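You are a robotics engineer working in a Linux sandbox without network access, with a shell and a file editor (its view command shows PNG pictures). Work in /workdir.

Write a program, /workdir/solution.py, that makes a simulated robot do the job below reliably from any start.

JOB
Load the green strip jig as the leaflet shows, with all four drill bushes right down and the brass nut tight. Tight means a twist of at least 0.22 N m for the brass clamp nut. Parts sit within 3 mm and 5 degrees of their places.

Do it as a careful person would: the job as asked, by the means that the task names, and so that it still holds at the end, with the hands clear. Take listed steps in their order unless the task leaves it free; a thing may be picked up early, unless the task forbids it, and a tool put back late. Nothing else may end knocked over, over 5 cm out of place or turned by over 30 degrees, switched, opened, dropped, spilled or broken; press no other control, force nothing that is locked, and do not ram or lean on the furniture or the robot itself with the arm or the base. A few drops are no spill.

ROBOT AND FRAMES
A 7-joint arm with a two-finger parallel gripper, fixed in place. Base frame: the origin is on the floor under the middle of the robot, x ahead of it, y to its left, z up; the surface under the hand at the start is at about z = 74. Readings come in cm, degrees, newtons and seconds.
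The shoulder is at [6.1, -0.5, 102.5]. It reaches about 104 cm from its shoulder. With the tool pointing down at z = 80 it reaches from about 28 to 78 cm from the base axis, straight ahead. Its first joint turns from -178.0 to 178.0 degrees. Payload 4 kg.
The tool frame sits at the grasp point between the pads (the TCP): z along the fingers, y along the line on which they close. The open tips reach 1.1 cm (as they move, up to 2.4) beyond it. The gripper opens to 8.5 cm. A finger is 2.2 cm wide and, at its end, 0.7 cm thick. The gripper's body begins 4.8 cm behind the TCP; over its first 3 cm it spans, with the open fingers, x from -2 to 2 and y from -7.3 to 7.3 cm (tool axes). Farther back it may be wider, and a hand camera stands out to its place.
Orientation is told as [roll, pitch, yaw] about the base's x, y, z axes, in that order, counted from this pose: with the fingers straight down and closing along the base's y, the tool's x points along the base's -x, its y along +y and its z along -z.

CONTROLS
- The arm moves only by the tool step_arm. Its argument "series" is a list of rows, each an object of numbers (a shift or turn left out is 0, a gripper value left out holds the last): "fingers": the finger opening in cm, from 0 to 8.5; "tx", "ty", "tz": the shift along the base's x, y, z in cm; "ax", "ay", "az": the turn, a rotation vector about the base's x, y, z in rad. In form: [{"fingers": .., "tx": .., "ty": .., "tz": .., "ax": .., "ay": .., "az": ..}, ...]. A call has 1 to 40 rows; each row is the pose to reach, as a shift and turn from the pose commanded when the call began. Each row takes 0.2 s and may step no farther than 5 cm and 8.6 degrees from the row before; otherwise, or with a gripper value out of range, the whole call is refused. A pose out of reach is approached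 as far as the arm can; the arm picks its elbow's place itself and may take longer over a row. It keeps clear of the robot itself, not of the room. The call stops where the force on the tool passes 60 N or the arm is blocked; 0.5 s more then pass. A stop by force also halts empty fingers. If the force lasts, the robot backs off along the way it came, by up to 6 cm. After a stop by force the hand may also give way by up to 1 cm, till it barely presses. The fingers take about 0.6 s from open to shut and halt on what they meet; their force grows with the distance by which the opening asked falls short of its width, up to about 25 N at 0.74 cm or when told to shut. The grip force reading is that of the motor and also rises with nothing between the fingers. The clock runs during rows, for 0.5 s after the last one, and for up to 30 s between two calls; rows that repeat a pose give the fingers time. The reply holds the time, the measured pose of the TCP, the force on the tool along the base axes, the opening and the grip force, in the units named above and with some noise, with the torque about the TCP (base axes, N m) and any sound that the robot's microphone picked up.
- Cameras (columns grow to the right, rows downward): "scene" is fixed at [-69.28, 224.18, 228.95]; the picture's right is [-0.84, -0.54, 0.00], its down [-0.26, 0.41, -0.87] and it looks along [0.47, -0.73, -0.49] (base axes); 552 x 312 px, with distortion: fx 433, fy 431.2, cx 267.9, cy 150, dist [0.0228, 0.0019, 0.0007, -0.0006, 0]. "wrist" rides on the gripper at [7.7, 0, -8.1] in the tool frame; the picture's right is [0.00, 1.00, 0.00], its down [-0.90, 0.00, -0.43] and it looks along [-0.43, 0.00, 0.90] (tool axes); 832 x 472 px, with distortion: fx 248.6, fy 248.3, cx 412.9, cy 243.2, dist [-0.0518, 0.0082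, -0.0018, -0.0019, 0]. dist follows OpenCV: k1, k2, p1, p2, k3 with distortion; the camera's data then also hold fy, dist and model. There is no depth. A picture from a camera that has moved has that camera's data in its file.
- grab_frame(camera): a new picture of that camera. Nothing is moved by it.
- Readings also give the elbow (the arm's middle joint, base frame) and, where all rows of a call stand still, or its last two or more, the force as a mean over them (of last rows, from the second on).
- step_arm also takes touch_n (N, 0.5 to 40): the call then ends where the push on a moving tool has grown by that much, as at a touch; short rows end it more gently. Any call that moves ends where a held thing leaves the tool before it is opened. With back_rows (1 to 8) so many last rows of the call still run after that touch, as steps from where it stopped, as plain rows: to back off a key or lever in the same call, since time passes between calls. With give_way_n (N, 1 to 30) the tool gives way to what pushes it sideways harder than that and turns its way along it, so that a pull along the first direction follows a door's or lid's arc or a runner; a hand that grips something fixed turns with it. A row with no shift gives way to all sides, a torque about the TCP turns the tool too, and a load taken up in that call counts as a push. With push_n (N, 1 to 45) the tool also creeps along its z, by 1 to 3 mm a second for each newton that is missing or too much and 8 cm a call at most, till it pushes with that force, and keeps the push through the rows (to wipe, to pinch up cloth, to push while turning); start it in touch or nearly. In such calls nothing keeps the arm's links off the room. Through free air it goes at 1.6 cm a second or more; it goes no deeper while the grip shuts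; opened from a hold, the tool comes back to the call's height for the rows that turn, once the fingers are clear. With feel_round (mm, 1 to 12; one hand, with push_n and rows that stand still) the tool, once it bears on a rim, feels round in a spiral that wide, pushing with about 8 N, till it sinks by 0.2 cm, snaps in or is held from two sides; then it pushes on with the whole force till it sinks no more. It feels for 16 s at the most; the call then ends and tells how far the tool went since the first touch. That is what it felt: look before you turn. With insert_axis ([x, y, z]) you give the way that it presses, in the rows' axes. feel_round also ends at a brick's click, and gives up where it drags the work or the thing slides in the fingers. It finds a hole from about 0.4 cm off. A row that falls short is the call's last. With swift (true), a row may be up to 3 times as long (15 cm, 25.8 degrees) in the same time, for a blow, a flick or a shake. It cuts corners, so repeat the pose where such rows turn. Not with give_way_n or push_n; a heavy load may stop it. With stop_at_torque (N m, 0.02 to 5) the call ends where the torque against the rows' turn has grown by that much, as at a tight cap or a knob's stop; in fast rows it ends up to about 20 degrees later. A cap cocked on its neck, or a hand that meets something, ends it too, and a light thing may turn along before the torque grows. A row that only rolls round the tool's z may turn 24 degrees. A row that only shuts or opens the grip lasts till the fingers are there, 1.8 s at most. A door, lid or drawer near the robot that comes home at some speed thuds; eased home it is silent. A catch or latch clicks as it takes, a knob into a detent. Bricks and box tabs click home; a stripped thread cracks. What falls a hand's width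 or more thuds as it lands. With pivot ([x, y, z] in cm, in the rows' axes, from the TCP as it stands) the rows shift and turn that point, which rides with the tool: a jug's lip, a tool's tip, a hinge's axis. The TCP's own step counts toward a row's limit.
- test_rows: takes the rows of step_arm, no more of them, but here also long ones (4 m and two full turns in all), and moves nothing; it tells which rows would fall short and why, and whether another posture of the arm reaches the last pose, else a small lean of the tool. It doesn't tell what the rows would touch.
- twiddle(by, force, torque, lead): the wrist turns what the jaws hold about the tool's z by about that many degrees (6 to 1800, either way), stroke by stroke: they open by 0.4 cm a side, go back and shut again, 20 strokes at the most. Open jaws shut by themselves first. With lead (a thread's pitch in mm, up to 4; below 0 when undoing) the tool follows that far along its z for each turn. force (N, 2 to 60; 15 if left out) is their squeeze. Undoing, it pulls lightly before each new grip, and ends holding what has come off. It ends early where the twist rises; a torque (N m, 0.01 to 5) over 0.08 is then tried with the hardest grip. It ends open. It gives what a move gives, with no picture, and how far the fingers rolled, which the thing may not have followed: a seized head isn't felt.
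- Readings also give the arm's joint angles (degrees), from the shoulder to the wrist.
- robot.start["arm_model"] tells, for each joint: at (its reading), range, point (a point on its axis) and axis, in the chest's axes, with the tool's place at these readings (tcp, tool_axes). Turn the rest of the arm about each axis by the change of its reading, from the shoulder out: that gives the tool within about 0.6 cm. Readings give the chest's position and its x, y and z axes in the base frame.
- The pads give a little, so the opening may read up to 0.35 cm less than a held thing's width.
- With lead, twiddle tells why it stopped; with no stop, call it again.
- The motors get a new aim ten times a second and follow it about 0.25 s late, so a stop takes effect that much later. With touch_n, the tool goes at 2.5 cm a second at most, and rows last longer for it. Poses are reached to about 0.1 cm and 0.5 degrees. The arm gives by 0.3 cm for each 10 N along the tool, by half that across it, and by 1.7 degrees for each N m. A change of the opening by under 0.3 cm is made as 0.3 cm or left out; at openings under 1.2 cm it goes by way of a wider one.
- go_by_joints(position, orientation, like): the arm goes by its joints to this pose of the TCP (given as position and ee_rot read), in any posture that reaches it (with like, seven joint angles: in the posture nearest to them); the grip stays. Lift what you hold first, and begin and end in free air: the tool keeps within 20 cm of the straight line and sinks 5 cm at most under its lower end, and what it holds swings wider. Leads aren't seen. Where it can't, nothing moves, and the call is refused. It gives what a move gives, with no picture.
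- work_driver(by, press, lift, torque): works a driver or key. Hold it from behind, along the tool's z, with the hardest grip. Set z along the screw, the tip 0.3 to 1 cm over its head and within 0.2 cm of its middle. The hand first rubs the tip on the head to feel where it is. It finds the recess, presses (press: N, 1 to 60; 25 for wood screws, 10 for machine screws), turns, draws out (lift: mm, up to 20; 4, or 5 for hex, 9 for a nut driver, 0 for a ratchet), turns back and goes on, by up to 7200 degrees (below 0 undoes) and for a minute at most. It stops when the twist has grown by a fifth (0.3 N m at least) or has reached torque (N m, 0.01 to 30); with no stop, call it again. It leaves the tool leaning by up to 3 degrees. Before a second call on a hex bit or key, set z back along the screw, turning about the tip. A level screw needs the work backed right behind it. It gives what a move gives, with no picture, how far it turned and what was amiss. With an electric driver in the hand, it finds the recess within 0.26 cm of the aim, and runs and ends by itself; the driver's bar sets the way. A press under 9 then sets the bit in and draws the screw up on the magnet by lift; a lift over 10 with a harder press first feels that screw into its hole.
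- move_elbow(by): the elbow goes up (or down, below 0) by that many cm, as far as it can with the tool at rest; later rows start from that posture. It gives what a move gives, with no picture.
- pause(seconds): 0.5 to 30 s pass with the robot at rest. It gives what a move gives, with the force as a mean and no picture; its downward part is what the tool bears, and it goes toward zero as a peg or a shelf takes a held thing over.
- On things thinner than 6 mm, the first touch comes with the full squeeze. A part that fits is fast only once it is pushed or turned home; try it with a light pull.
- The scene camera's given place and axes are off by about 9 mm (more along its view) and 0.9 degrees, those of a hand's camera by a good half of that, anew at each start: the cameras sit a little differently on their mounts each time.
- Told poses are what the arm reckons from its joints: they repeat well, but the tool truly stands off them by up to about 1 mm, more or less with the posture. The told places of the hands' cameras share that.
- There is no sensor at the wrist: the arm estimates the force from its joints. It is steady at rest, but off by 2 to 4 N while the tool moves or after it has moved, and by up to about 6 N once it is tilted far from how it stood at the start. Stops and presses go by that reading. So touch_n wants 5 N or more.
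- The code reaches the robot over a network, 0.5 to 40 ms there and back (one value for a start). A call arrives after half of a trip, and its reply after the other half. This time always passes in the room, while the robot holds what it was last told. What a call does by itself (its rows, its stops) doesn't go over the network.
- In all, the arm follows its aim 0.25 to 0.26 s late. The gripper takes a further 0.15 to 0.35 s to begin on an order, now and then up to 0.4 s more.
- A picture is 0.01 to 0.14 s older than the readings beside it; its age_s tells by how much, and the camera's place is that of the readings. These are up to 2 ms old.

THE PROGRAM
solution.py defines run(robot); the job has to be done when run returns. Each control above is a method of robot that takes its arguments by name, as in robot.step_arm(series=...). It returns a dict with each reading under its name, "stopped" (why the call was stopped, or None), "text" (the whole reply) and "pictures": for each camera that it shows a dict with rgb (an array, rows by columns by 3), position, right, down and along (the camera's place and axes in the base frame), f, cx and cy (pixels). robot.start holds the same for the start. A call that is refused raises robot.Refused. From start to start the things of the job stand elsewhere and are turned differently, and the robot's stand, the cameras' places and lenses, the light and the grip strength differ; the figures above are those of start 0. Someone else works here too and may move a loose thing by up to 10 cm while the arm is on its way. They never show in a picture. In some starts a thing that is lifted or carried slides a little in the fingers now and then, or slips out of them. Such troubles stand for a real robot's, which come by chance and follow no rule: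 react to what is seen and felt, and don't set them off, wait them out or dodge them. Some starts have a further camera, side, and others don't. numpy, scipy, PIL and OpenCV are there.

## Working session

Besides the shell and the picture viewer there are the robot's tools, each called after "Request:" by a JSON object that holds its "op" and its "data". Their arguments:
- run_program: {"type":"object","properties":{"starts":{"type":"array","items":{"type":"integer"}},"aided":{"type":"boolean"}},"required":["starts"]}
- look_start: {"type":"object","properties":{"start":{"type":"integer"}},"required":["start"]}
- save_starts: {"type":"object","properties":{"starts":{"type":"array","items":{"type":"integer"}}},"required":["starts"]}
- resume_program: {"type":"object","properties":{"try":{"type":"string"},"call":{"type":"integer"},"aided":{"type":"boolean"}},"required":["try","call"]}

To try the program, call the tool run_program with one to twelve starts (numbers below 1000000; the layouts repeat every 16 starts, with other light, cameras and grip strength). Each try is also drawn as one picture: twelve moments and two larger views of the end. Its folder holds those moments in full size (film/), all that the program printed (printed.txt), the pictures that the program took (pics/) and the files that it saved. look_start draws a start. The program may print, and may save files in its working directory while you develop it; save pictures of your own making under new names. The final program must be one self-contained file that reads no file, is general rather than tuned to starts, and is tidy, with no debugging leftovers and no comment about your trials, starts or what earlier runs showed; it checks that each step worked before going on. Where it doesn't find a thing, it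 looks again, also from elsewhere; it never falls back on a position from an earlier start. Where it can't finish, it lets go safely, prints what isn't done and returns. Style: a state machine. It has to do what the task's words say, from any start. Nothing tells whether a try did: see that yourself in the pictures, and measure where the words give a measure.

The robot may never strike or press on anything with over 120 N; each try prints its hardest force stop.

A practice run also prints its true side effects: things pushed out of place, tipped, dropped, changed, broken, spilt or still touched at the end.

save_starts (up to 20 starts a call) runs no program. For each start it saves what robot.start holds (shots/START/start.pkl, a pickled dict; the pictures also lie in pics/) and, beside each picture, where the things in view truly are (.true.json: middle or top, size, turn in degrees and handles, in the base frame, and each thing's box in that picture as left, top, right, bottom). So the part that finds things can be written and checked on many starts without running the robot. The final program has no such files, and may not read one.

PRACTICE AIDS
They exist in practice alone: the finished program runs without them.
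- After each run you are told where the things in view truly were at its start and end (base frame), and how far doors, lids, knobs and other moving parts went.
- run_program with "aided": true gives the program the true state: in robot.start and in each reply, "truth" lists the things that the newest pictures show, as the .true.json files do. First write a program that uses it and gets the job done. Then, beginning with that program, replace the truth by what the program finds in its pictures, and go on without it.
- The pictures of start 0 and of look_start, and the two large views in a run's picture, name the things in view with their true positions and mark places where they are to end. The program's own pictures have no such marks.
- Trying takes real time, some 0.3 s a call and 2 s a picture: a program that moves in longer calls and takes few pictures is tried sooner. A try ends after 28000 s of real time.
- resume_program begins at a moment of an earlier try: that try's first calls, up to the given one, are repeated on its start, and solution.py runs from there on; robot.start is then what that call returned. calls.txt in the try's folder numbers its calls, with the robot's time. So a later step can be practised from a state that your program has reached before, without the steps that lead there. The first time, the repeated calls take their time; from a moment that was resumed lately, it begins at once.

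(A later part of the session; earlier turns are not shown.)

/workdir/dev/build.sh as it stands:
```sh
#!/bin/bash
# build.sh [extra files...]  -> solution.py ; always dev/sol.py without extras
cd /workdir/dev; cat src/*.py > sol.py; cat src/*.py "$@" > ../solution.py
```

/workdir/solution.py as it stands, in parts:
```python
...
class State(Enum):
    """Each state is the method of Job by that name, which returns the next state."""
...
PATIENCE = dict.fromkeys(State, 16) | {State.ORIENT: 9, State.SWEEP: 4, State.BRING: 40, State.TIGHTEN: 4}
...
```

```bash
cd /workdir; cat dev/src/30_pictures.py dev/src/50_scene.py
```

```text
# ---------------------------------------------------------------- pictures

EDGE_CONTRAST = 0.035    # slope of the log colour, per pixel, that counts as half an edge


def edge_tensor(tones):
    """The sums over the colours of gx * gx, gx * gy and gy * gy."""
    gx = cv2.Scharr(tones, cv2.CV_32F, 1, 0, scale=1 / 32)
    gy = cv2.Scharr(tones, cv2.CV_32F, 0, 1, scale=1 / 32)
    total = np.ones((1, 3), np.float32)
    return [cv2.transform(product, total) for product in (gx * gx, gx * gy, gy * gy)]


def sample(image, pixels):
    pixels = np.asarray(pixels, np.float32)
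    return cv2.remap(image, pixels[..., 0], pixels[..., 1], cv2.INTER_LINEAR, borderMode=cv2.BORDER_REPLICATE)


class Shot:
    """A picture of the hand's camera, freed of distortion, with the tool's pose."""

    def __init__(self, picture, tool, opening, mount=None):
        self.tool, self.opening = tool, opening
        self.lens = np.array([[picture["f"], 0, picture["cx"]],
                              [0, picture.get("fy", picture["f"]), picture["cy"]], [0, 0, 1.0]])
        rgb = np.ascontiguousarray(picture["rgb"], np.uint8)
        self.size = rgb.shape[1::-1]
        maps = cv2.initUndistortRectifyMap(self.lens, np.array(picture.get("dist", [0.0] * 5), float),
                                           None, self.lens, self.size, cv2.CV_32FC1)
        self.rgb = cv2.remap(rgb, *maps, cv2.INTER_CUBIC, borderMode=cv2.BORDER_REPLICATE)
        self.tensor = cv2.merge(edge_tensor(self.tones))
        # The told axes of the camera, set at the TCP; the mount leads from there to the camera.
        self.stem = shift(*origin(tool))
        self.stem[:3, :3] = Rotation.from_matrix(
            np.column_stack([picture["right"], picture["down"], picture["along"]])).as_matrix()
        self.mount_at(shift(*carry(inverse(self.stem), picture["position"])) if mount is None else mount)

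    @property
    def tones(self):
        """Brightness, redness (red against blue) and greenness, on a log scale."""
        logs = np.log(cv2.GaussianBlur(self.rgb.astype(np.float32), (0, 0), 0.6) + 20)
        return cv2.transform(logs, np.float32([[0.3, 0.5, 0.2], [1, 0, -1], [-0.5, 1, -0.5]]))

    def mount_at(self, mount):
        self.mount = mount
        self.camera = self.stem @ mount
        self.eye = origin(self.camera)
        self.matrix = self.lens @ inverse(self.camera)[:3]
        self.clear = self._clear_of_fingers()

    def _clear_of_fingers(self):
        mask = np.zeros(self.size[::-1], np.uint8)
        mask[3:-3, 3:-3] = 1
        for box in finger_boxes(self.opening):
            self._blank(mask, carry(self.tool, box.surface(5)))
        return cv2.erode(mask, np.ones((5, 5), np.uint8))

    def _blank(self, mask, points):
        points = points[(points - self.eye) @ self.camera[:3, 2] > 0.5]
        if len(points):
            cv2.fillConvexPoly(mask, cv2.convexHull(self.pixels(points).round().astype(np.int32)), 0)

    def clear_of(self, things):
        """The pixels that show neither the fingers nor any of these things."""
        mask = self.clear.copy()
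        for thing in things:
            for solid in thing.shape.solids:
                self._blank(mask, carry(thing.pose, solid.surface(3)))
        return cv2.erode(mask, np.ones((5, 5), np.uint8))

    def pixels(self, points):
        rays = points @ self.matrix[:, :3].T + self.matrix[:, 3]
        return rays[..., :2] / np.maximum(rays[..., 2:], 1e-3)

    def shows(self, points):
        column, row = np.clip(self.pixels(points), 0, np.subtract(self.size, 1)).round().astype(int).T
        return (self.clear[row, column] > 0) & ((points - self.eye) @ self.camera[:3, 2] > 1)

    def flatten(self, image, grid, z, without=()):
        """The image as it falls on the level plane at height z, and where that is valid."""
        warp = self.matrix @ np.array([[grid.step, 0, grid.low[0]], [0, grid.step, grid.low[1]], [0, 0, z], [0, 0, 1]])
        flat = cv2.warpPerspective(image, warp, grid.size, flags=cv2.INTER_LINEAR | cv2.WARP_INVERSE_MAP,
                                   borderMode=cv2.BORDER_REPLICATE)
        valid = cv2.warpPerspective(self.clear_of(without), warp, grid.size,
                                    flags=cv2.INTER_NEAREST | cv2.WARP_INVERSE_MAP)
        return flat, (valid > 0) & (warp[2, 0] * grid.columns + warp[2, 1] * grid.rows + warp[2, 2] > 1)


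class Grid:
    """A map of the bench as seen from above: columns run along x, rows along y."""

    def __init__(self, low, high, step):
        self.low, self.step = np.array(low[:2], float), step
        self.size = tuple(int(n) for n in np.ceil((np.array(high[:2]) - self.low) / step))
        self.columns = np.arange(self.size[0], dtype=np.float32)[None]
        self.rows = np.arange(self.size[1], dtype=np.float32)[:, None]

    def points(self, cells, z):
        cells = np.asarray(cells, float)
        return np.concatenate([self.low + self.step * cells, np.full(cells.shape[:-1] + (1,), z)], -1)

    def cells(self, points):
        return (np.asarray(points)[..., :2] - self.low) / self.step

    def holds(self, point):
        return bool(np.all((self.cells(point) > 0) & (self.cells(point) < self.size)))

    def away_from(self, point):
        column, row = self.cells(point).astype(np.float32)
        return np.hypot(self.columns - column, self.rows - row) * np.float32(self.step)


def match_grain(shots, bench, coarse):
    """Patches of the bench top that two shots share: both shots' indices and camera rays."""
    eyes = np.array([shot.eye for shot in shots])
    grid = Grid(eyes.min(0) - 30, eyes.max(0) + 30, 0.11)
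    maps = []
    for shot in shots:
        flat, valid = shot.flatten(np.ascontiguousarray(shot.tones[..., 0]), grid, bench)
        grain = cv2.GaussianBlur(flat, (0, 0), 0.8) - cv2.GaussianBlur(flat, (0, 0), 6)
        valid &= grid.away_from(shot.eye) < 1.2 * (shot.eye[2] - bench)
        maps.append((np.clip(grain * 600 + 128, 0, 255).astype(np.uint8),
                     cv2.erode(valid.astype(np.uint8), np.ones((35, 35), np.uint8), borderValue=0)))
    pairs, cells = [], []
    for i, j in itertools.combinations(range(len(shots)), 2):
        left, top, width, height = cv2.boundingRect(maps[i][1] & maps[j][1])
        if min(width, height) < 60:
            continue
        window = np.s_[top - 17:top + height + 17, left - 17:left + width + 17]
        first, second = maps[i][0][window].copy(), maps[j][0][window].copy()
        here = cv2.goodFeaturesToTrack(first, 60, 0.005, 20, mask=maps[i][1][window] & maps[j][1][window], blockSize=13)
        if here is None:
            continue
        there, tracked, _ = cv2.calcOpticalFlowPyrLK(first, second, here, None, winSize=(25, 25), maxLevel=2 * coarse)
        for a, b in zip(here[tracked > 0], there[tracked > 0]):
            if np.abs(a - b).max() < (30 if coarse else 3):
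                patches = (cv2.getRectSubPix(first, (25, 25), a.tolist()),
                           cv2.getRectSubPix(second, (25, 25), np.clip(b, 0, (width + 33, height + 33)).tolist()))
                if cv2.matchTemplate(*patches, cv2.TM_CCOEFF_NORMED)[0, 0] > 0.8:
                    pairs.append((i, j))
                    cells.append(np.array([a, b]) + (left - 17, top - 17))
    pairs = np.array(pairs, int).reshape(-1, 2)
    points = grid.points(np.reshape(cells, (-1, 2, 2)), bench)
    axes = np.array([shot.camera[:3, :3] for shot in shots])
    return pairs, np.einsum("npij,npi->npj", axes[pairs], points - eyes[pairs])


def calibrate(shots, bench):
    """Find the camera's true mount and the bench's height from the grain of the wood.

    The shots are given the new mount.  Returns the height, or None if too little matched.
    """
    told, stems = shots[0].mount, np.array([shot.stem for shot in shots])
    guess = np.zeros(7)
    for coarse in (True, True, False):
        pairs, rays = match_grain(shots, bench + guess[6], coarse)
        if len(pairs) < 80:
            return None

        def gaps(values):
            cameras = (stems @ told @ nudge(values))[pairs]
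            world, eyes = np.einsum("npij,npj->npi", cameras[..., :3, :3], rays), cameras[..., :3, 3]
            hits = eyes + world * (bench + values[6] - eyes[..., 2:]) / world[..., 2:]
            return (hits[:, 0, :2] - hits[:, 1, :2]).ravel()

        for scale in (0.15, 0.03):
            guess = least_squares(gaps, guess, loss="cauchy", f_scale=scale).x
        for shot in shots:
            shot.mount_at(told @ nudge(guess))
    return bench + guess[6] if np.median(np.abs(gaps(guess))) < 0.1 else None


# ---------------------------------------------------------------- what stands on the bench

class Scene:
    def __init__(self, bench, jig, leaflet):
        self.bench, self.jig, self.leaflet = bench, jig, leaflet
        self.seated = {}    # the part in each filled seat of the jig
        self.loose = []     # the other parts, and the block

    @property
    def fixed(self):
        return [self.leaflet, self.jig, *self.seated.values()]

    @property
    def things(self):
        return self.fixed + self.loose

    @property
    def empty_seats(self):
        return [seat for seat in SEATS if seat not in self.seated]

    def others(self, thing):
        return [other for other in self.things if other is not thing]

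    def place_of(self, seat):
        return self.jig.pose @ shift(seat.along, 0, seat.foot)

    def on_jig(self, thing):
        return self.jig.distance(thing.middle) < 4.5 and thing.middle[2] > self.bench + 2.5

    def wanted(self, shape):
        return 1 if shape is BLOCK else sum(seat.shape is shape for seat in self.empty_seats)

    def loose_of(self, shape):
        """The best seen things of a shape, no more than the job wants."""
        alike = [thing for thing in self.loose if thing.shape is shape]
        return sorted(alike, key=lambda thing: -thing.score)[:self.wanted(shape)]

    def missing(self):
        return [shape for shape in RESTS if len(self.loose_of(shape)) < self.wanted(shape)]

    def update(self, shots, grid):
        """Find anew the loose things that these shots show within the grid."""
        shown = [thing for thing in self.loose if grid.holds(thing.middle) and self._shown(thing, shots)]
        self.loose = [thing for thing in self.loose if thing not in shown]
        guesses = [thing for thing in shown if not thing.shape.round]
        for shape in filter(self.wanted, (PLATE, BLOCK, STRIP)):
            guesses += guesses_by_top(shape, shots, grid, self.bench, 2)
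        bars = self._fit(guesses, shots)
        self._admit([bar for bar in bars if bar.score > PLAIN or bar.shape is BLOCK], shots)
        for block in self.loose_of(BLOCK):
            guesses = [Thing(shape, block.pose @ shift(x, 0, BLOCK_FLOOR))
                       for shape in filter(self.wanted, (LARGE, SMALL))
                       for x, diameter in BLOCK.holes if diameter > 2 * shape.solids[1].radius]
            self._admit(self._fit(guesses, shots, [block]), shots, [block])
        rounds = self._find_round(shots, grid, [thing for thing in shown if thing.shape.round])
        if self.missing():
            self._find_on_top(shots, grid, bars + rounds)
        self.loose = [thing for thing in self.loose if thing.score > PLAIN or thing in self.loose_of(thing.shape)]

    def confirm(self, shot, near):
        """Refit the loose things round a point to one shot; False if one of them is not there."""
        all_there = True
        for thing in self.loose:
            if thing.distance(near) < 12 and self._shown(thing, [shot]):
                seen = fit(thing, [shot], self.others(thing))
                all_there &= seen.score > STILL_THERE
                if seen.score > FOUND and thing.distance(near) < 3:
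                    thing.pose = seen.pose
        return all_there

    def clearance(self, tool, opening, obstacles, held=None, floor=0.0):
        """The least gap from the hand, and what it holds, to the obstacles and to a level above the bench."""
        moving = [Thing(hand_shape(round(opening, 1)), tool)] + ([Thing(held.shape, tool @ held.pose)] if held else [])
        points = np.vstack([thing.surface for thing in obstacles])
        points = points[np.linalg.norm(points - carry(tool, (0, 0, -9)), axis=1) < 23]
        return min(min(thing.distance(points).min(initial=10), thing.surface[:, 2].min() - self.bench - floor)
                   for thing in moving)

    def _find_round(self, shots, grid, guesses):
        """Take on the round parts on the bench, however they rest.  Returns all that was tried."""
        shapes = [shape for shape in RESTS if shape.round and self.wanted(shape)]
        for shape in shapes:
            standing = guesses_by_top(shape, shots, grid, self.bench, 5)
            guesses = guesses + standing + [thing.rolled(180) for thing in standing if 180 in RESTS[shape]]
        fitted = self._fit(guesses, shots)
        self._admit(fitted, shots, least=SURE)
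        for point in lumps(shots, grid, self.bench, self.things):
            fitted += self._fit(resting_guesses(shapes, point, shots, self.things), shots)
        self._admit(fitted, shots)
        return fitted

    def _find_on_top(self, shots, grid, doubtful):
        """Look for missing parts that lean on other things, lie on them or stick in them."""
        shapes, shots = self.missing(), [without_edges(shot, self.things) for shot in shots]
        holders = [thing for thing in self.others(self.leaflet) if not thing.shape.round]
        guesses = []
        for holder in holders:
            low, high = holder.shape.solids[0].low, holder.shape.solids[0].high
            for x, y in itertools.product(spread(low[0], high[0], 3.3), spread(low[1], high[1], 3.3)):
                point = carry(holder.pose, (x, y, high[2]))
                if grid.holds(point):
                    guesses += resting_guesses([shape for shape in shapes if shape.round], point, shots)
        guesses = sorted(guesses, key=lambda thing: -thing.score)[:24]
        guesses += sorted((thing for thing in doubtful if thing.shape in shapes), key=lambda thing: -thing.score)[:8]
        guesses += [Thing(seat.shape, self.place_of(seat)) for seat in self.empty_seats if seat.shape in shapes]
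        for shape, lift in itertools.product([shape for shape in shapes if not shape.round], np.arange(-0.6, 4, 0.6)):
            flat, on_edge = (guesses_by_top(shape, shots, grid, self.bench + lift, 2, tilt) for tilt in RESTS[shape])
            guesses += [bar.rolled(roll) for bar in flat + on_edge for roll in (0, -25, 25)]
            guesses += [bar.rolled(0, pitch) for bar in flat for pitch in (-12, 12)]
        fitted = self._fit(guesses, shots, holders)
        for thing in sorted(fitted, key=lambda thing: -thing.score)[:40]:
            askew = fit(thing, shots, self.things, np.eye(6), (6, 4, 3, 3, 2, 2, 1.5, 1, 1))
            if askew.score > thing.score + 0.04:
                fitted.append(askew)
        # Round parts can stick in the holes of any holder, bars only hang on the jig's posts.
        fitted = [thing for thing in fitted if thing.shape.round or self._has_room(thing, [self.jig])]
        self._admit(fitted, shots, holders)

    def _shown(self, thing, shots):
        points = thing.surface[thing.surface[:, 2] > thing.middle[2]]
        hiders = [other for other in self.others(thing) if not other.shape.round]
        shares = [np.mean(shot.shows(points) & ~np.any([other.hides(points, shot.eye) for other in hiders], axis=0))
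                  for shot in shots if angle_between(shot.eye - thing.middle, UP) < 55]
        return max(shares, default=0) > 0.6

    def _has_room(self, thing, holders):
        return not any(thing.overlaps(other) for other in self.others(self.leaflet) if other not in holders)

    def _fit(self, guesses, shots, holders=()):
        return [fit(guess, shots, self.things) for guess in guesses if self._has_room(guess, holders)]

    def _admit(self, fitted, shots, holders=(), least=FOUND):
        """Take on the fitted things that are seen, the best first."""
        for thing in sorted(fitted, key=lambda thing: -thing.score):
            sunk = thing.surface[:, 2].min() < self.bench - 0.6
            if thing.score > least and not sunk and self._has_room(thing, holders) and self._shown(thing, shots):
                self.loose.append(thing)
```

```bash
cd /workdir; cp solution.py dev/solution_final2.py; cat > dev/short.py <<'E'

PATIENCE[State.PRESS] = 3
E
dev/build.sh debug.py short.py; tail -3 solution.py
```

```text
        print(f"{time.time() - t0:.0f}s cpu{time.process_time() - c0:.0f} {resource.getrusage(0).ru_maxrss // 1024}MB {_n[0]}c {len(_S)}p", " ".join(f"{k[0].name}{k[1]}x{n}" for k, n in v.items() if k[0].name in ("RECOVER", "SEARCH", "DRAG", "SWEEP") or n > 1 and k[0].name in ("LOWER", "PRESS", "SURVEY", "ORIENT", "TIGHTEN")))

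PATIENCE[State.PRESS] = 3
```

Request:
{"op": "run_program", "data": {"starts": [71210], "aided": true}}

```text
start 71210: the program ran to its end; ended at 375 s after 155 calls; force stops 0; side effects: none; picture: runs/033_start71210/film.png
truly, at the start (base frame, cm): steel wear strip middle [57.0, 32.0, 74.6], turned 63.0 degrees; blue bush plate middle [70.6, 7.3, 74.7], turned 72.0 degrees; large drill bush middle [76.5, -8.2, 75.3], turned 106.0 degrees; large drill bush middle [56.9, -15.9, 75.3], turned -111.0 degrees; small drill bush middle [65.5, -17.4, 75.9], turned -86.0 degrees; small drill bush middle [60.8, -31.7, 75.3], turned -168.0 degrees; clamp collar middle [50.0, 10.0, 74.7], turned -163.0 degrees; brass clamp nut middle [57.9, -8.1, 74.9], turned -92.0 degrees
truly, at the end (base frame, cm): steel wear strip middle [61.0, 10.0, 76.6], turned 90.0 degrees; blue bush plate middle [70.6, 7.3, 74.7], turned 72.0 degrees; large drill bush middle [76.5, -8.2, 75.3], turned 106.0 degrees; large drill bush middle [56.9, -15.9, 75.3], turned -111.0 degrees; small drill bush middle [65.5, -17.4, 75.9], turned -86.0 degrees; small drill bush middle [60.8, -31.7, 75.3], turned -168.0 degrees; clamp collar middle [50.0, 10.0, 74.7], turned -163.0 degrees; brass clamp nut middle [57.9, -8.1, 74.9], turned -92.0 degrees; leaflet middle [91.9, 10.5, 87.3], turned -96.0 degrees; drill bush block middle [65.4, -15.4, 74.9], turned -86.0 degrees
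Gave up at PRESS. Not done: put in 1 x steel strip; put in 1 x blue plate; put in 2 x large bush; put in 2 x small bush; put in 1 x collar; put in 1 x brass nut; tighten the nut.
199s cpu90 311MB 155c 40p LOWER0x4 PRESS0x4 SEARCH0x3
```

```bash
cd /workdir; cp dev/solution_final2.py solution.py; cut -c1-260 runs/033_start71210/log.txt; sed -n '/^5[0-9] /p' runs/033_start71210/moves.txt | cut -c1-520
```

```text
c0 p0 STATE ORIENT 0 0
c11 p4 STATE SURVEY 0 0
c38 p16 UPDATE 73.86 <jig [61.19, 9.91, 77.66] y89.8 t0.0 s0.45> [<steel strip [57.29, 31.99, 74.46] y63.1 t0.0 s0.62> <bush block [65.58, -15.65, 74.81] y-86.4 t0.0 s0.59> <blue plate [70.81, 7.21, 74.56] y71.8 t0.0 s0.53> <small bush [65.71, -17.68, 75.76] y
c38 p16 STATE CHOOSE 0 0
c38 p16 GRIP <steel strip [57.29, 31.99, 74.46] y63.1 t0.0 s0.62> [60.45, 31.94, 76.36, 31.17, 0.0] 5.80 0.27 True 0.00
c38 p16 STATE AIM 0 0
c41 p17 AIM True <steel strip [57.22, 32.05, 74.46] y63.0 t0.0 s0.62> 0.62 [-0.07, 0.06, 0.0]
c41 p17 STATE TAKE 0 0
c46 p18 FIT <steel strip [57.22, 31.99, 74.46] y-117.2 t0.0 s0.51> [-0.0, -0.07, 0.0]
c47 p18 HELD0 3.99 38.60
c47 p18 STATE BRING 0 0
c49 p19 HELD1 0.60 [0.07, 0.0, -0.05][-0.0, 0.1, 0.0]
c49 p19 STATE LOWER 0 0
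c55 p19 FEEL stopped in row 3: it sank and bears again, or is held from t
c56 p19 LOWER RELEASE [-0.09, 0.13, 0.03][-0.2, -0.1, 0.1] [1.30 -1.00 -5.00]
c56 p19 STATE RELEASE 0 0
c58 p19 STATE PRESS 0 0
c63 p19 TOP 0.34 2.00
c63 p19 STATE SEARCH 0 0
c72 p23 ONTOP []
c72 p23 UPDATE 73.86 <jig [61.19, 9.91, 77.66] y89.8 t0.0 s0.45> [<bush block [65.58, -15.65, 74.81] y-86.4 t0.0 s0.59> <small bush [65.71, -17.68, 75.76] y-86.4 t0.0 s0.52> <large bush [76.74, -8.46, 75.16] y0.0 t0.0 s0.60> <large bush [57.02, -16.03, 75.16] 
c72 p23 STATE CHOOSE 0 1
c72 p23 GRIP <steel strip [61.27, 9.84, 76.56] y90.0 t0.4 s0.60> [56.14, 10.09, 78.46, 79.89, 0.0] 5.80 0.27 True -0.13
c72 p23 STATE AIM 0 1
c75 p24 AIM True <steel strip [61.16, 10.02, 76.56] y89.9 t0.4 s0.60> 0.68 [-0.11, 0.18, 0.0]
c75 p24 STATE TAKE 0 1
c80 p25 FIT <steel strip [61.13, 9.98, 76.56] y-90.1 t0.1 s0.53> [-0.02, -0.04, 0.0]
c81 p25 HELD0 3.99 39.10
c81 p25 STATE BRING 0 1
c83 p26 HELD1 0.57 [-0.02, -0.0, 0.04][-0.0, 0.2, -0.0]
c83 p26 STATE LOWER 0 1
c87 p26 LOWER RELEASE [-0.08, 0.03, 0.08][0.1, 0.1, -0.4] [1.70 -0.70 -4.80]
c87 p26 STATE RELEASE 0 1
c89 p26 STATE PRESS 0 1
c94 p26 TOP 0.35 2.00
c94 p26 STATE SEARCH 0 1
c103 p30 ONTOP []
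c103 p30 UPDATE 73.86 <jig [61.19, 9.91, 77.66] y89.8 t0.0 s0.45> [<bush block [65.58, -15.65, 74.81] y-86.4 t0.0 s0.59> <small bush [65.71, -17.68, 75.76] y-86.4 t0.0 s0.52> <large bush [76.74, -8.46, 75.16] y0.0 t0.0 s0.60> <large bush [57.02, -16.03, 75.16]
c103 p30 STATE CHOOSE 0 2
c103 p30 GRIP <steel strip [61.24, 9.84, 76.54] y89.5 t0.4 s0.58> [56.11, 10.09, 78.44, 79.4, 0.0] 5.80 0.27 True -0.03
c103 p30 STATE AIM 0 2
c106 p31 AIM True <steel strip [61.11, 10.0, 76.54] y89.5 t0.4 s0.58> 0.70 [-0.13, 0.16, 0.0]
c106 p31 STATE TAKE 0 2
c111 p32 FIT <steel strip [61.12, 10.0, 76.54] y-90.3 t0.0 s0.61> [0.01, -0.0, 0.0]
c112 p32 HELD0 3.99 38.30
c112 p32 STATE BRING 0 2
c114 p33 HELD1 0.56 [-0.01, 0.0, 0.03][-0.0, 0.2, -0.0]
c114 p33 STATE LOWER 0 2
c118 p33 LOWER RELEASE [-0.07, 0.07, 0.08][-0.1, 0.2, -0.2] [-1.60 -1.80 -4.30]
c118 p33 STATE RELEASE 0 2
c120 p33 STATE PRESS 0 2
c125 p33 TOP 0.37 2.00
c125 p33 STATE SEARCH 0 2
c134 p37 ONTOP []
c134 p37 UPDATE 73.86 <jig [61.19, 9.91, 77.66] y89.8 t0.0 s0.45> [<bush block [65.58, -15.65, 74.81] y-86.4 t0.0 s0.59> <small bush [65.71, -17.68, 75.76] y-86.4 t0.0 s0.52> <large bush [76.74, -8.46, 75.16] y0.0 t0.0 s0.60> <large bush [57.02, -16.03, 75.16]
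c134 p37 STATE CHOOSE 0 3
c134 p37 GRIP <steel strip [61.26, 9.87, 76.56] y89.7 t0.3 s0.59> [56.13, 10.12, 78.46, 79.59, 0.0] 5.80 0.27 True -0.04
c134 p37 STATE AIM 0 3
c137 p38 AIM True <steel strip [61.1, 10.04, 76.56] y89.7 t0.3 s0.59> 0.68 [-0.16, 0.17, 0.0]
c137 p38 STATE TAKE 0 3
c142 p39 FIT <steel strip [61.11, 9.98, 76.56] y-90.5 t0.0 s0.60> [0.01, -0.06, 0.0]
c143 p39 HELD0 3.99 38.30
c143 p39 STATE BRING 0 3
c145 p40 HELD1 0.58 [-0.01, 0.0, 0.03][0.0, 0.2, -0.0]
c145 p40 STATE LOWER 0 3
c151 p40 FEEL 
c152 p40 LOWER RELEASE [-0.14, 0.16, 0.05][-0.9, -0.6, 0.9] [0.80 -0.50 -2.60]
c152 p40 STATE RELEASE 0 3
50 step_arm 5 {'touch_n': 8} time: 113.9; position: [61.15, 9.98, 84.72]; ee_rot: [0.1, 0.2, -89.8]; wrist_force: [0.8, -0.2, -5.4]; ft_torque: [-0.16, 0.18, 0.22]; grip_width: 3.99; grip_force: 38.4; joint angles: [4.6, 45.0, -9.9, 77.7, 8.1, 57.8, 74.2]; elbow: [35.61, 1.8, 132.3]; joints allow a turn about the tool's z of: [290.0, -130.0]; chest position: [0.01, 0.01, 102.48]; chest axes: [[1.0, 0.0, -0.0001], [0.0, 1.0, 0.0], [0.0001, 0.0, 1.0]]
51 step_arm 4 {} time: 115.2; position: [61.17, 9.97, 84.69]; ee_rot: [0.1, -0.4, -89.9]; wrist_force: [1.7, 0.4, -5.7]; ft_torque: [-0.21, 0.16, -0.09]; grip_width: 3.99; grip_force: 38.7; joint angles: [5.1, 45.1, -9.6, 77.5, 8.4, 58.0, 73.7]; elbow: [35.7, 2.09, 132.22]; joints allow a turn about the tool's z of: [290.0, -130.0]; chest position: [0.01, 0.01, 102.48]; chest axes: [[1.0, 0.0, -0.0001], [0.0, 1.0, 0.0], [0.0001, 0.0, 1.0]]
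52 step_arm 38 {'touch_n': 6.0} time: 123.3; position: [61.2, 10.01, 79.35]; ee_rot: [0.0, -0.3, -89.9]; wrist_force: [-0.1, -0.9, -3.1]; ft_torque: [0.09, 0.13, 0.28]; grip_width: 3.99; grip_force: 38.7; joint angles: [5.3, 49.5, -9.1, 79.9, 9.3, 51.4, 73.0]; elbow: [37.88, 2.42, 129.91]; joints allow a turn about the tool's z of: [300.0, -130.0]; chest position: [-0.0, 0.01, 102.48]; chest axes: [[1.0, 0.0, 0.0], [0.0, 1.0, 0.0], [0.0, 0.0, 1.0]]
53 step_arm 11 {'touch_n': 6.0} time: 124.4; position: [61.15, 9.95, 79.36]; ee_rot: [0.1, -0.4, -89.9]; wrist_force: [0.0, -0.6, -5.4]; ft_torque: [0.08, 0.03, 0.02]; grip_width: 3.99; grip_force: 38.9; joint angles: [5.3, 49.4, -9.1, 80.1, 9.4, 51.3, 73.0]; elbow: [37.81, 2.4, 129.91]; joints allow a turn about the tool's z of: [300.0, -130.0]; chest position: [0.01, 0.01, 102.48]; chest axes: [[1.0, 0.0, -0.0001], [0.0, 1.0, 0.0], [0.0001, 0.0, 1.0]]; stopped in row 3: the force on the tool changed by as much as
54 step_arm 13 {'touch_n': 6.0} time: 125.7; position: [61.14, 9.99, 79.32]; ee_rot: [0.1, -0.4, -89.9]; wrist_force: [-0.9, 0.0, -5.3]; ft_torque: [-0.11, -0.05, -0.01]; grip_width: 3.99; grip_force: 38.5; joint angles: [5.3, 49.5, -9.1, 80.1, 9.4, 51.2, 72.9]; elbow: [37.81, 2.4, 129.91]; joints allow a turn about the tool's z of: [300.0, -130.0]; chest position: [0.01, 0.01, 102.48]; chest axes: [[1.0, 0.0, -0.0001], [0.0, 1.0, 0.0], [0.0001, 0.0, 1.0]]; stopped in row 4: the force on the tool changed by as much
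55 step_arm 3 {'push_n': 10, 'feel_round': 3, 'insert_axis': [0, 0, -1]} time: 128.4; position: [61.07, 10.06, 78.44]; ee_rot: [0.2, -0.5, -89.9]; wrist_force: [0.5, -1.4, -4.8]; mean force: [-2.21, -0.79, 0.41]; ft_torque: [-0.08, -0.01, 0.06]; grip_width: 3.99; grip_force: 38.9; joint angles: [5.5, 50.1, -9.0, 80.7, 9.7, 49.9, 72.5]; elbow: [38.1, 2.5, 129.6]; joints allow a turn about the tool's z of: [300.0, -130.0]; the tool went since the first touch: [-0.11, 0.02, -0.83]; chest position: [0.01, 0.01, 102.48]
56 step_arm 7 {'touch_n': 6.0} time: 129.8; position: [61.09, 10.06, 78.44]; ee_rot: [0.2, -0.4, -89.9]; wrist_force: [1.3, -1.0, -5.0]; ft_torque: [-0.11, 0.07, 0.09]; grip_width: 3.99; grip_force: 38.4; joint angles: [5.4, 50.1, -9.1, 80.7, 9.7, 49.8, 72.5]; elbow: [38.1, 2.5, 129.6]; joints allow a turn about the tool's z of: [300.0, -130.0]; chest position: [0.01, 0.01, 102.48]; chest axes: [[1.0, 0.0, -0.0001], [0.0, 1.0, 0.0], [0.0001, 0.0, 1.0]]; stopped in row 5: the force on the tool changed by as much as 
57 step_arm 3 {} time: 131.3; position: [61.11, 10.06, 78.43]; ee_rot: [0.2, -0.4, -89.9]; wrist_force: [0.8, -0.3, -0.1]; mean force: [0.9, -0.52, -1.2]; ft_torque: [-0.17, 0.07, 0.08]; grip_width: 4.95; grip_force: 0.1; joint angles: [5.4, 50.1, -9.1, 80.6, 9.7, 49.9, 72.5]; elbow: [38.1, 2.5, 129.51]; joints allow a turn about the tool's z of: [300.0, -130.0]; chest position: [-0.0, 0.01, 102.48]; chest axes: [[1.0, 0.0, 0.0], [0.0, 1.0, 0.0], [0.0, 0.0, 1.0]]
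58 step_arm 8 {} time: 133.4; position: [61.14, 10.1, 81.48]; ee_rot: [0.2, -0.4, -89.9]; wrist_force: [0.1, -0.6, -1.9]; ft_torque: [-0.1, -0.28, -0.04]; grip_width: 4.95; grip_force: 0.2; joint angles: [5.2, 47.6, -9.6, 79.4, 9.4, 53.6, 72.8]; elbow: [36.92, 2.21, 130.92]; joints allow a turn about the tool's z of: [290.0, -130.0]; chest position: [-0.0, 0.01, 102.48]; chest axes: [[1.0, 0.0, 0.0], [0.0, 1.0, 0.0], [0.0, 0.0, 1.0]]
59 step_arm 4 {} time: 134.8; position: [61.13, 9.85, 84.7]; ee_rot: [-0.2, -0.1, -90.4]; wrist_force: [0.3, -0.5, -1.4]; ft_torque: [-0.09, -0.36, 0.2]; grip_width: 4.95; grip_force: 0.1; joint angles: [4.5, 45.2, -10.3, 77.4, 8.6, 58.3, 73.3]; elbow: [35.8, 1.81, 132.2]; joints allow a turn about the tool's z of: [290.0, -130.0]; chest position: [-0.0, 0.01, 102.48]; chest axes: [[1.0, 0.0, 0.0], [0.0, 1.0, 0.0], [0.0, 0.0, 1.0]]
```

```bash
cd /workdir; grep -E '^(59|6[0-3]|9[0-4]|12[1-5]) ' runs/033_start71210/moves.txt | sed -E 's/; joint angles.*chest axes: \[\[[^;]*\]\]//' | cut -c1-330; 
echo; echo "first TOP of every debug run:"; for f in runs/*/log.txt; do echo -n "$(dirname $f | cut -d/ -f2) "; grep -m1 -E 'UPDATE' $f | awk '{printf "bench %s ", $4}'; grep -E ' TOP ' $f | awk '{printf "%s ", $4}'; echo; done | tail -110 | cut -c1-150
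```

```text
59 step_arm 4 {} time: 134.8; position: [61.13, 9.85, 84.7]; ee_rot: [-0.2, -0.1, -90.4]; wrist_force: [0.3, -0.5, -1.4]; ft_torque: [-0.09, -0.36, 0.2]; grip_width: 4.95; grip_force: 0.1
60 step_arm 3 {} time: 136.3; position: [61.13, 9.85, 84.7]; ee_rot: [-0.2, -0.1, -90.4]; wrist_force: [0.3, -0.4, -1.3]; mean force: [0.35, -0.45, -1.31]; ft_torque: [-0.11, -0.36, 0.2]; grip_width: 1.55; grip_force: 0.0
61 step_arm 12 {'touch_n': 8} time: 139.2; position: [61.23, 9.92, 81.0]; ee_rot: [0.1, 0.3, -89.9]; wrist_force: [-0.9, -0.3, -0.1]; ft_torque: [-0.04, -0.14, 0.28]; grip_width: 1.55; grip_force: 0.0
62 step_arm 22 {'touch_n': 8} time: 142.6; position: [61.28, 9.92, 79.79]; ee_rot: [0.3, 0.2, -90.0]; wrist_force: [-0.4, -1.2, 0.0]; ft_torque: [-0.06, 0.04, 0.17]; grip_width: 1.55; grip_force: 0.2; stopped in row 15: the force on the tool changed by as much as was asked; the commanded pose now lies on the row's line, as far a
63 step_arm 8 {} time: 144.7; position: [61.25, 9.92, 84.67]; ee_rot: [0.3, 0.3, -90.0]; wrist_force: [-0.2, -0.9, -0.9]; ft_torque: [0.06, -0.23, 0.01]; grip_width: 1.55; grip_force: 0.1
90 step_arm 4 {} time: 208.3; position: [61.2, 9.93, 84.71]; ee_rot: [0.1, 0.0, -89.9]; wrist_force: [-0.7, -1.5, -1.9]; ft_torque: [-0.02, -0.21, -0.13]; grip_width: 4.95; grip_force: 0.1
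91 step_arm 3 {} time: 209.8; position: [61.2, 9.93, 84.71]; ee_rot: [0.1, 0.0, -89.9]; wrist_force: [-0.7, -1.7, -1.9]; mean force: [-0.58, -1.63, -1.9]; ft_torque: [0.0, -0.2, -0.14]; grip_width: 1.55; grip_force: 0.1
92 step_arm 12 {'touch_n': 8} time: 212.7; position: [61.15, 9.89, 80.99]; ee_rot: [0.1, 0.0, -90.4]; wrist_force: [-0.5, 0.4, 0.6]; ft_torque: [-0.23, -0.16, 0.28]; grip_width: 1.55; grip_force: 0.1
93 step_arm 22 {'touch_n': 8} time: 216.2; position: [61.22, 9.84, 79.8]; ee_rot: [0.0, 0.0, -90.4]; wrist_force: [0.0, -1.1, 0.2]; ft_torque: [0.01, -0.03, 0.09]; grip_width: 1.55; grip_force: 0.1; stopped in row 15: the force on the tool changed by as much as was asked; the commanded pose now lies on the row's line, as far alo
94 step_arm 8 {} time: 218.4; position: [61.2, 9.88, 84.66]; ee_rot: [0.1, 0.0, -90.4]; wrist_force: [-0.7, -0.5, -1.0]; ft_torque: [-0.01, -0.18, -0.01]; grip_width: 1.55; grip_force: 0.1
121 step_arm 4 {} time: 280.4; position: [61.15, 9.96, 84.7]; ee_rot: [0.1, -0.3, -89.9]; wrist_force: [-1.6, -1.1, -0.8]; ft_torque: [0.09, -0.37, 0.03]; grip_width: 4.95; grip_force: 0.1
122 step_arm 3 {} time: 281.9; position: [61.15, 9.95, 84.7]; ee_rot: [0.1, -0.3, -89.9]; wrist_force: [-1.5, -1.1, -0.7]; mean force: [-1.4, -1.03, -0.81]; ft_torque: [0.1, -0.36, 0.02]; grip_width: 1.55; grip_force: 0.1
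123 step_arm 12 {'touch_n': 8} time: 284.8; position: [61.21, 9.87, 81.05]; ee_rot: [-0.1, 0.1, -90.4]; wrist_force: [1.2, -1.3, 1.0]; ft_torque: [-0.1, 0.02, 0.09]; grip_width: 1.55; grip_force: 0.0
124 step_arm 22 {'touch_n': 8} time: 288.4; position: [61.28, 9.91, 79.82]; ee_rot: [-0.1, 0.1, -90.4]; wrist_force: [-0.9, 0.2, -0.8]; ft_torque: [-0.05, -0.23, 0.09]; grip_width: 1.55; grip_force: 0.1; stopped in row 16: the force on the tool changed by as much as was asked; the commanded pose now lies on the row's line, as fa
125 step_arm 8 {} time: 290.6; position: [61.2, 9.99, 84.59]; ee_rot: [-0.1, 0.1, -90.3]; wrist_force: [0.7, -0.9, -2.2]; ft_torque: [-0.03, -0.07, 0.0]; grip_width: 1.55; grip_force: 0.0

first TOP of every debug run:
011_start0 
012_start1 True True True True True True True True True True True 
012_start2 True True True True True True True True True True True 
012_start3 True True True True True True True True True True True 
012_start4 True True True True True True True True True True True 
012_start5 False True True True True True True True True True True 
012_start6 True True True True True True True True True True True 
013_start10 True True True True True True True True True True True 
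013_start11 True True True True True True True True True False True 
013_start12 True True True True True True True True False True True 
013_start13 
013_start14 True True True True True True True True True False True 
013_start15 True True True True True True True True False False True 
013_start16 True True True True True True True True True False True 
013_start22 True True True True True True True True False True True 
013_start34 True True True True True 
013_start7 True True True True True True True True False False True 
013_start8 True True True True True True True True False False True 
013_start9 True True True True True True True True True False True 
016_start13 bench 74.09 -0.11 -0.09 -0.04 -0.04 -0.06 -0.04 -0.09 -0.04 -0.49 -0.44 -0.19 
016_start34 bench 74.06 -0.06 -0.06 -0.00 0.02 -0.01 -0.00 -0.04 -0.02 -0.42 -0.45 -0.13 
016_start5 bench 74.08 -0.08 -0.06 0.01 -0.01 -0.01 -0.00 -0.06 -0.01 -0.39 -0.49 -0.14 
016_start7 bench 74.01 0.09 0.09 0.10 0.12 0.13 0.09 0.07 0.13 -0.26 -0.35 -0.04 
018_start0 bench 74.04 -0.04 -0.05 0.01 -0.01 0.01 0.00 -0.08 0.02 -0.43 -0.47 -0.17 
018_start14 bench 73.94 0.02 0.04 0.08 0.09 0.09 0.07 0.05 0.07 -0.32 -0.38 -0.04 
018_start4 bench 74.09 -0.05 -0.05 
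018_start9 bench 73.97 0.12 0.12 0.17 0.11 0.11 0.13 0.06 0.14 -0.23 -0.37 -0.00 
020_start11 bench 73.99 0.18 0.17 0.22 0.21 0.19 0.16 0.10 0.20 -0.18 -0.31 0.05 
020_start14 bench 73.98 0.00 -0.01 0.04 0.04 0.04 0.03 -0.01 0.08 -0.35 -0.42 -0.12 
020_start2 bench 74.06 -0.06 
020_start4 bench 74.07 -0.02 -0.02 0.01 -0.01 0.00 0.00 -0.05 0.02 -0.39 -0.47 -0.11 
020_start5 bench 74.04 -0.01 0.01 0.04 0.03 0.04 0.05 0.01 0.04 -0.36 -0.41 -0.09 
020_start7 bench 74.02 0.06 0.05 0.10 0.12 0.10 0.10 
022_start0 bench 74.04 -0.06 
022_start13 bench 74.08 
022_start2 bench 74.07 
022_start3 bench 74.08 -0.06 
022_start5 bench 74.06 -0.04 
022_start7 bench 74.03 0.04 0.08 
024_start0 bench 74.03 -0.04 -0.04 
024_start13 bench 74.07 -0.05 -0.06 
024_start2 bench 74.09 -0.03 -0.11 
024_start3 bench 74.09 -0.07 -0.07 
024_start5 bench 74.10 -0.08 
024_start7 bench 74.00 0.07 0.08 
025_start1 bench 74.01 0.01 0.03 
025_start11 bench 73.96 0.18 0.19 
025_start14 bench 73.96 0.01 0.02 
025_start4 bench 74.07 -0.03 -0.02 
025_start5 bench 74.04 0.02 
025_start6 bench 74.02 
025_start9 bench 73.97 0.11 
026_start10 bench 73.92 0.10 0.09 
026_start12 bench 74.08 0.00 0.02 
026_start15 bench 73.97 0.03 0.02 
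026_start5 bench 74.05 -0.02 -0.01 
026_start6 bench 74.03 -0.00 0.02 
026_start8 bench 74.04 -0.09 -0.06 
026_start9 bench 73.97 0.09 0.14 
027_start0 bench 74.04 -0.05 -0.07 0.01 0.03 -0.00 0.04 -0.04 0.03 -0.43 -0.43 -0.12 
027_start10 bench 73.92 0.09 0.10 0.13 0.13 0.13 0.14 0.10 0.16 -0.27 -0.29 -0.00 
027_start13 bench 74.07 -0.08 -0.07 -0.01 -0.03 -0.04 -0.06 -0.08 0.00 -0.43 -0.50 -0.17 
027_start3 bench 74.01 0.00 0.00 0.06 0.02 0.05 0.04 -0.01 0.05 -0.39 -0.38 -0.10 
027_start6 bench 74.02 0.00 0.01 0.06 0.06 0.03 0.05 0.00 0.06 -0.38 -0.38 -0.10 
027_start8 bench 74.03 -0.09 -0.07 -0.02 -0.05 -0.06 -0.04 -0.11 -0.01 -0.45 -0.56 -0.16 
029_start4104 bench 74.04 -0.02 -0.04 0.01 0.01 0.00 -0.01 -0.05 0.03 -0.41 -0.44 -0.16 
029_start4106 bench 74.00 0.04 0.02 0.07 0.09 0.05 0.07 0.01 0.10 -0.30 -0.43 -0.07 0.06 
029_start4108 bench 74.10 -0.09 -0.09 -0.04 -0.04 -0.06 -0.06 -0.10 -0.04 -0.43 -0.52 -0.17 
030_start4104 bench 74.04 -0.05 -0.02 -0.00 0.04 0.05 0.03 -0.02 0.05 -0.38 -0.45 -0.09 
030_start5205 bench 73.98 -0.01 0.02 0.06 0.06 0.05 0.07 -0.01 0.05 -0.35 -0.43 -0.08 
030_start5208 bench 74.07 -0.04 -0.03 0.01 0.01 0.01 0.01 -0.03 0.01 -0.38 -0.47 -0.09 
030_start5211 bench 73.98 0.03 0.02 0.05 0.06 0.06 0.07 0.01 0.08 -0.33 -0.39 -0.10 
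030_start5303 bench 73.96 0.07 0.06 0.11 0.09 0.09 0.10 0.08 0.11 -0.31 -0.31 -0.01 
030_start5304 bench 74.02 -0.03 -0.02 0.01 0.01 0.01 0.02 -0.03 0.02 -0.39 -0.44 -0.11 
030_start5307 bench 73.97 0.00 0.04 0.06 0.06 0.08 0.07 0.02 0.08 -0.33 -0.40 -0.05 
030_start5309 bench 74.07 -0.01 -0.04 0.01 0.04 0.03 0.04 -0.02 0.04 -0.39 -0.42 -0.13 
033_start71210 bench 73.86 0.34 0.35 0.37 
```

```bash
cd /workdir/dev; cat base.py data.py | head -80; ls -t t*.py x*.py | head -3; cat t26.py | head -50; cat src/10_geometry.py | head -90
```

```text
import numpy as np, cv2, pickle
from scipy.spatial.transform import Rotation as Rot
R0=np.diag([-1.,1.,-1.])
def rot_of(r):
    return Rot.from_euler('xyz',r['ee_rot'],degrees=True).as_matrix()@R0
def down(yaw=0,pitch=0,roll=0):
    return Rot.from_euler('z',yaw,degrees=True).as_matrix()@Rot.from_euler('xy',[roll,pitch],degrees=True).as_matrix()@R0
class Arm:
    def __init__(s,robot):
        s.r=robot; s.last=robot.start; s.p=np.array(robot.start['position'],float); s.R=rot_of(robot.start); s.n=0
    def rows(s,p,R,step=4.5,ang=8,fingers=None):
        d=np.array(p,float)-s.p; rv=Rot.from_matrix(R@s.R.T).as_rotvec()
        n=int(max(1,np.ceil(np.linalg.norm(d)/step),np.ceil(np.degrees(np.linalg.norm(rv))/ang)))
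        out=[]
        for i in range(1,n+1):
            k=i/n
            row=dict(tx=d[0]*k,ty=d[1]*k,tz=d[2]*k,ax=rv[0]*k,ay=rv[1]*k,az=rv[2]*k)
            if fingers is not None: row['fingers']=fingers
            out.append({a:float(b) for a,b in row.items()})
        return out
    def go(s,p,R=None,step=4.5,fingers=None,hold=0,quiet=False,**kw):
        R=s.R if R is None else R
        rows=s.rows(p,R,step,fingers=fingers)
        rows+= [rows[-1]]*hold
        r=s.r.step_arm(series=rows,**kw); s.last=r
        if r['stopped'] or np.linalg.norm(np.array(r['position'])-p)>0.7:
            s.p=np.array(r['position'],float); s.R=rot_of(r)
        else:
            s.p=np.array(p,float); s.R=R
        if not quiet: print('go',np.round(p,2),'->',r['position'],r['ee_rot'],r['wrist_force'],r['grip_width'],r['grip_force'],r['stopped'],r['joint angles'])
        return r
    def snap(s,name=None):
        r=s.r.grab_frame(camera='wrist')
        pickle.dump(dict(pic=r['pictures']['wrist'],reading={k:v for k,v in s.last.items() if k!='pictures'},truth=r.get('truth')),open(f'snap_{name or "%02d"%s.n}.pkl','wb')); s.n+=1
        return r
import sys,pickle,glob,os,time
sys.path.insert(0,'/workdir/dev')
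os.system('cd /workdir/dev; cat src/*.py > sol.py')
from sol import *
import sol
SETS=sorted([os.path.basename(p) for p in glob.glob('/workdir/runs/009_*')+glob.glob('/workdir/runs/010_*')],key=lambda s:int(s.split('start')[1])%16)
def tool_of(r):
    T=shift(*r['position']); T[:3,:3]=Rotation.from_euler('xyz',r['ee_rot'],degrees=True).as_matrix()@np.diag([-1.,1,-1]); return T
def raw(run): return [pickle.load(open(f,'rb')) for f in sorted(glob.glob(f'/workdir/runs/{run}/snap*pkl'))]
def shots_of(D,mount=None):
    S=[]
    for d in D:
        S.append(Shot(d['pic'],tool_of(d['reading']),d['reading']['grip_width'],mount)); mount=S[0].mount
    return S
def truth_of(D):
    T={}
    for d in D:
        for t in d['truth'] or []: T[(t['name'],round(t['centre'][0]),round(t['centre'][1]))]=t
    return list(T.values())
def cal(run):
    return pickle.load(open('/workdir/dev/cal.pkl','rb'))[run]
def loadset(run):
    D=raw(run); m,b=cal(run); return shots_of(D,m),b,truth_of(D)
def save(im,name='v.png'): cv2.imwrite('/workdir/dev/'+name,im[...,::-1] if im.ndim==3 else im)
def draw(shot,things,scale=1,others=None,img=None):
    im=cv2.resize(shot.rgb if img is None else img,None,fx=scale,fy=scale,interpolation=cv2.INTER_CUBIC)
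    for t in things:
        _,px,_=visible_edges(t,shot,things if others is None else others)
        for p in px: cv2.circle(im,tuple(((p+0.5)*scale*16-8).round().astype(int)),10 if scale>2 else 6,(255,0,255),-1,cv2.LINE_AA,4)
    return im
def crop(shot,things,P,half,out=300,others=None,gamma=1):
    c=shot.pixels(np.array(P,float)); hp=half*shot.lens[0,0]/((np.array(P)-shot.eye)@shot.camera[:3,2]); s=out/2/hp
    M=np.array([[s,0,out/2-s*c[0]],[0,s,out/2-s*c[1]]]); im=cv2.warpAffine(shot.rgb,M,(out,out),flags=cv2.INTER_CUBIC)
    if gamma!=1: im=(255*(im/255.)**gamma).astype(np.uint8)
    for t in things:
        _,px,_=visible_edges(t,shot,things if others is None else others)
        for p in px: cv2.circle(im,tuple(((M[:,:2]@p+M[:,2])*16).round().astype(int)),14,(255,0,255),-1,cv2.LINE_AA,4)
    return im
def sheet(ims,cols,name='v.png'):
    ims=list(ims)
    while len(ims)%cols: ims.append(ims[0]*0)
    save(np.vstack([np.hstack(ims[i:i+cols]) for i in range(0,len(ims),cols)]),name)
def label(im,t): im=np.ascontiguousarray(im); cv2.putText(im,t,(3,13),0,0.45,(0,0,0),3); cv2.putText(im,t,(3,13),0,0.45,(255,255,0),1); return im
NAME={'steel wear strip':STRIP,'blue bush plate':PLATE,'large drill bush':LARGE,'small drill bush':SMALL,'clamp collar':COLLAR,'brass clamp nut':NUT,'drill bush block':BLOCK}
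def true_things(run,S,b,T,refit=True):
t26.py
t25.py
t24.py
from data import *
import re
out=[]
for run in sorted(os.path.basename(r) for r in glob.glob('/workdir/runs/02[079]*') if os.path.exists(r+'/shots.pkl')):
    L=open(f'/workdir/runs/{run}/log.txt').read().split('\n'); R=Rec(run)
    for i,l in enumerate(L):
        m=re.match(r'c\d+ p(\d+) STATE TAKE',l)
        if not m: continue
        p=int(m[1])+1; nxt=next(x for x in L[i+1:] if ' STATE ' in x)
        if int(nxt.split()[1][1:])!=p: continue
        s=R.shot(p); sc=R.scene(p); part=min(sc.loose,key=lambda t:np.linalg.norm(t.middle-carry(s.tool,(0,0,1.5))))
        if not part.shape.round: continue
        a=fit(part,[s]).score; b=fit(part,[s],sc.others(part)).score
        # the same place with the part shifted away or the wrong way up
        wrong=fit(Thing(part.shape,shift(*part.middle)@turn('z',bearing(s.tool[:3,1]))@turn('x',90)@shift(*-part.middle)@part.pose),[s],sc.others(part)).score
        out.append((round(b,2),round(a,2),round(wrong,2),run,p,part.shape.name,round(part.tilt),'REJ' if 'RECOVER' in nxt else ''))
out.sort(); print(len(out)); [print(*o) for o in out[:14]]; print(np.percentile([o[2] for o in out],[5,25,50,75,95])); print([o for o in out if o[-1]])

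# ---------------------------------------------------------------- geometry

UP = np.array([0.0, 0.0, 1.0])
BEVEL = 0.035    # how far inside a sharp rim the edge of a chamfered one is seen


def shift(x=0.0, y=0.0, z=0.0):
    pose = np.eye(4)
    pose[:3, 3] = x, y, z
    return pose


def turn(axis, degrees):
    pose = np.eye(4)
    pose[:3, :3] = Rotation.from_euler(axis, degrees, degrees=True).as_matrix()
    return pose


def nudge(step):
    """The pose made of a shift and a rotation vector (rad)."""
    pose = shift(*step[:3])
    pose[:3, :3] = Rotation.from_rotvec(step[3:6]).as_matrix()
    return pose


def inverse(pose):
    return np.linalg.inv(pose)


def carry(pose, points):
    return np.asarray(points, float) @ pose[:3, :3].T + pose[:3, 3]


def origin(pose):
    return pose[:3, 3].copy()


def bearing(vector):
    return float(np.degrees(np.arctan2(vector[1], vector[0])))


def toward(degrees):
    return np.array([np.cos(np.radians(degrees)), np.sin(np.radians(degrees)), 0.0])


def wrap(degrees, period=360.0):
    return (degrees + period / 2) % period - period / 2


def angle_between(a, b):
    return float(np.degrees(np.arctan2(np.linalg.norm(np.cross(a, b)), np.dot(a, b))))


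def spread(low, high, spacing, least=2):
    """The middles of equal pieces, about `spacing` long, of an interval."""
    count = max(least, int(round((high - low) / spacing)))
    return low + (np.arange(count) + 0.5) * (high - low) / count


def ring(x, y, radius, z, spacing):
    """Points on a level circle, each followed by its tangent."""
    a = spread(0, 2 * np.pi, spacing / radius, 12)
    cos, sin = np.cos(a), np.sin(a)
    return np.column_stack([x + radius * cos, y + radius * sin, z + 0 * a, -sin, cos, 0 * a])


@dataclass(frozen=True)
class Box:
    low: tuple
    high: tuple

    def edges(self, eye, spacing):
        """Points on the edges, each followed by its tangent."""
        rows = []
        for along in range(3):
            first, second = (along + 1) % 3, (along + 2) % 3
            run = spread(self.low[along], self.high[along], spacing)
            for a, b in itertools.product((self.low, self.high), repeat=2):
                edge = np.zeros((len(run), 6))
                edge[:, along], edge[:, first], edge[:, second] = run, a[first], b[second]
                edge[:, 3 + along] = 1
                rows.append(edge)
        return np.vstack(rows)

    def crossing(self, points, rays, skin):
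        """Where lines `points + t * rays` enter and leave, as values of t."""
        a = (np.add(self.low, skin) - points) / rays
        b = (np.subtract(self.high, skin) - points) / rays
        return np.minimum(a, b).max(1), np.maximum(a, b).min(1)
```

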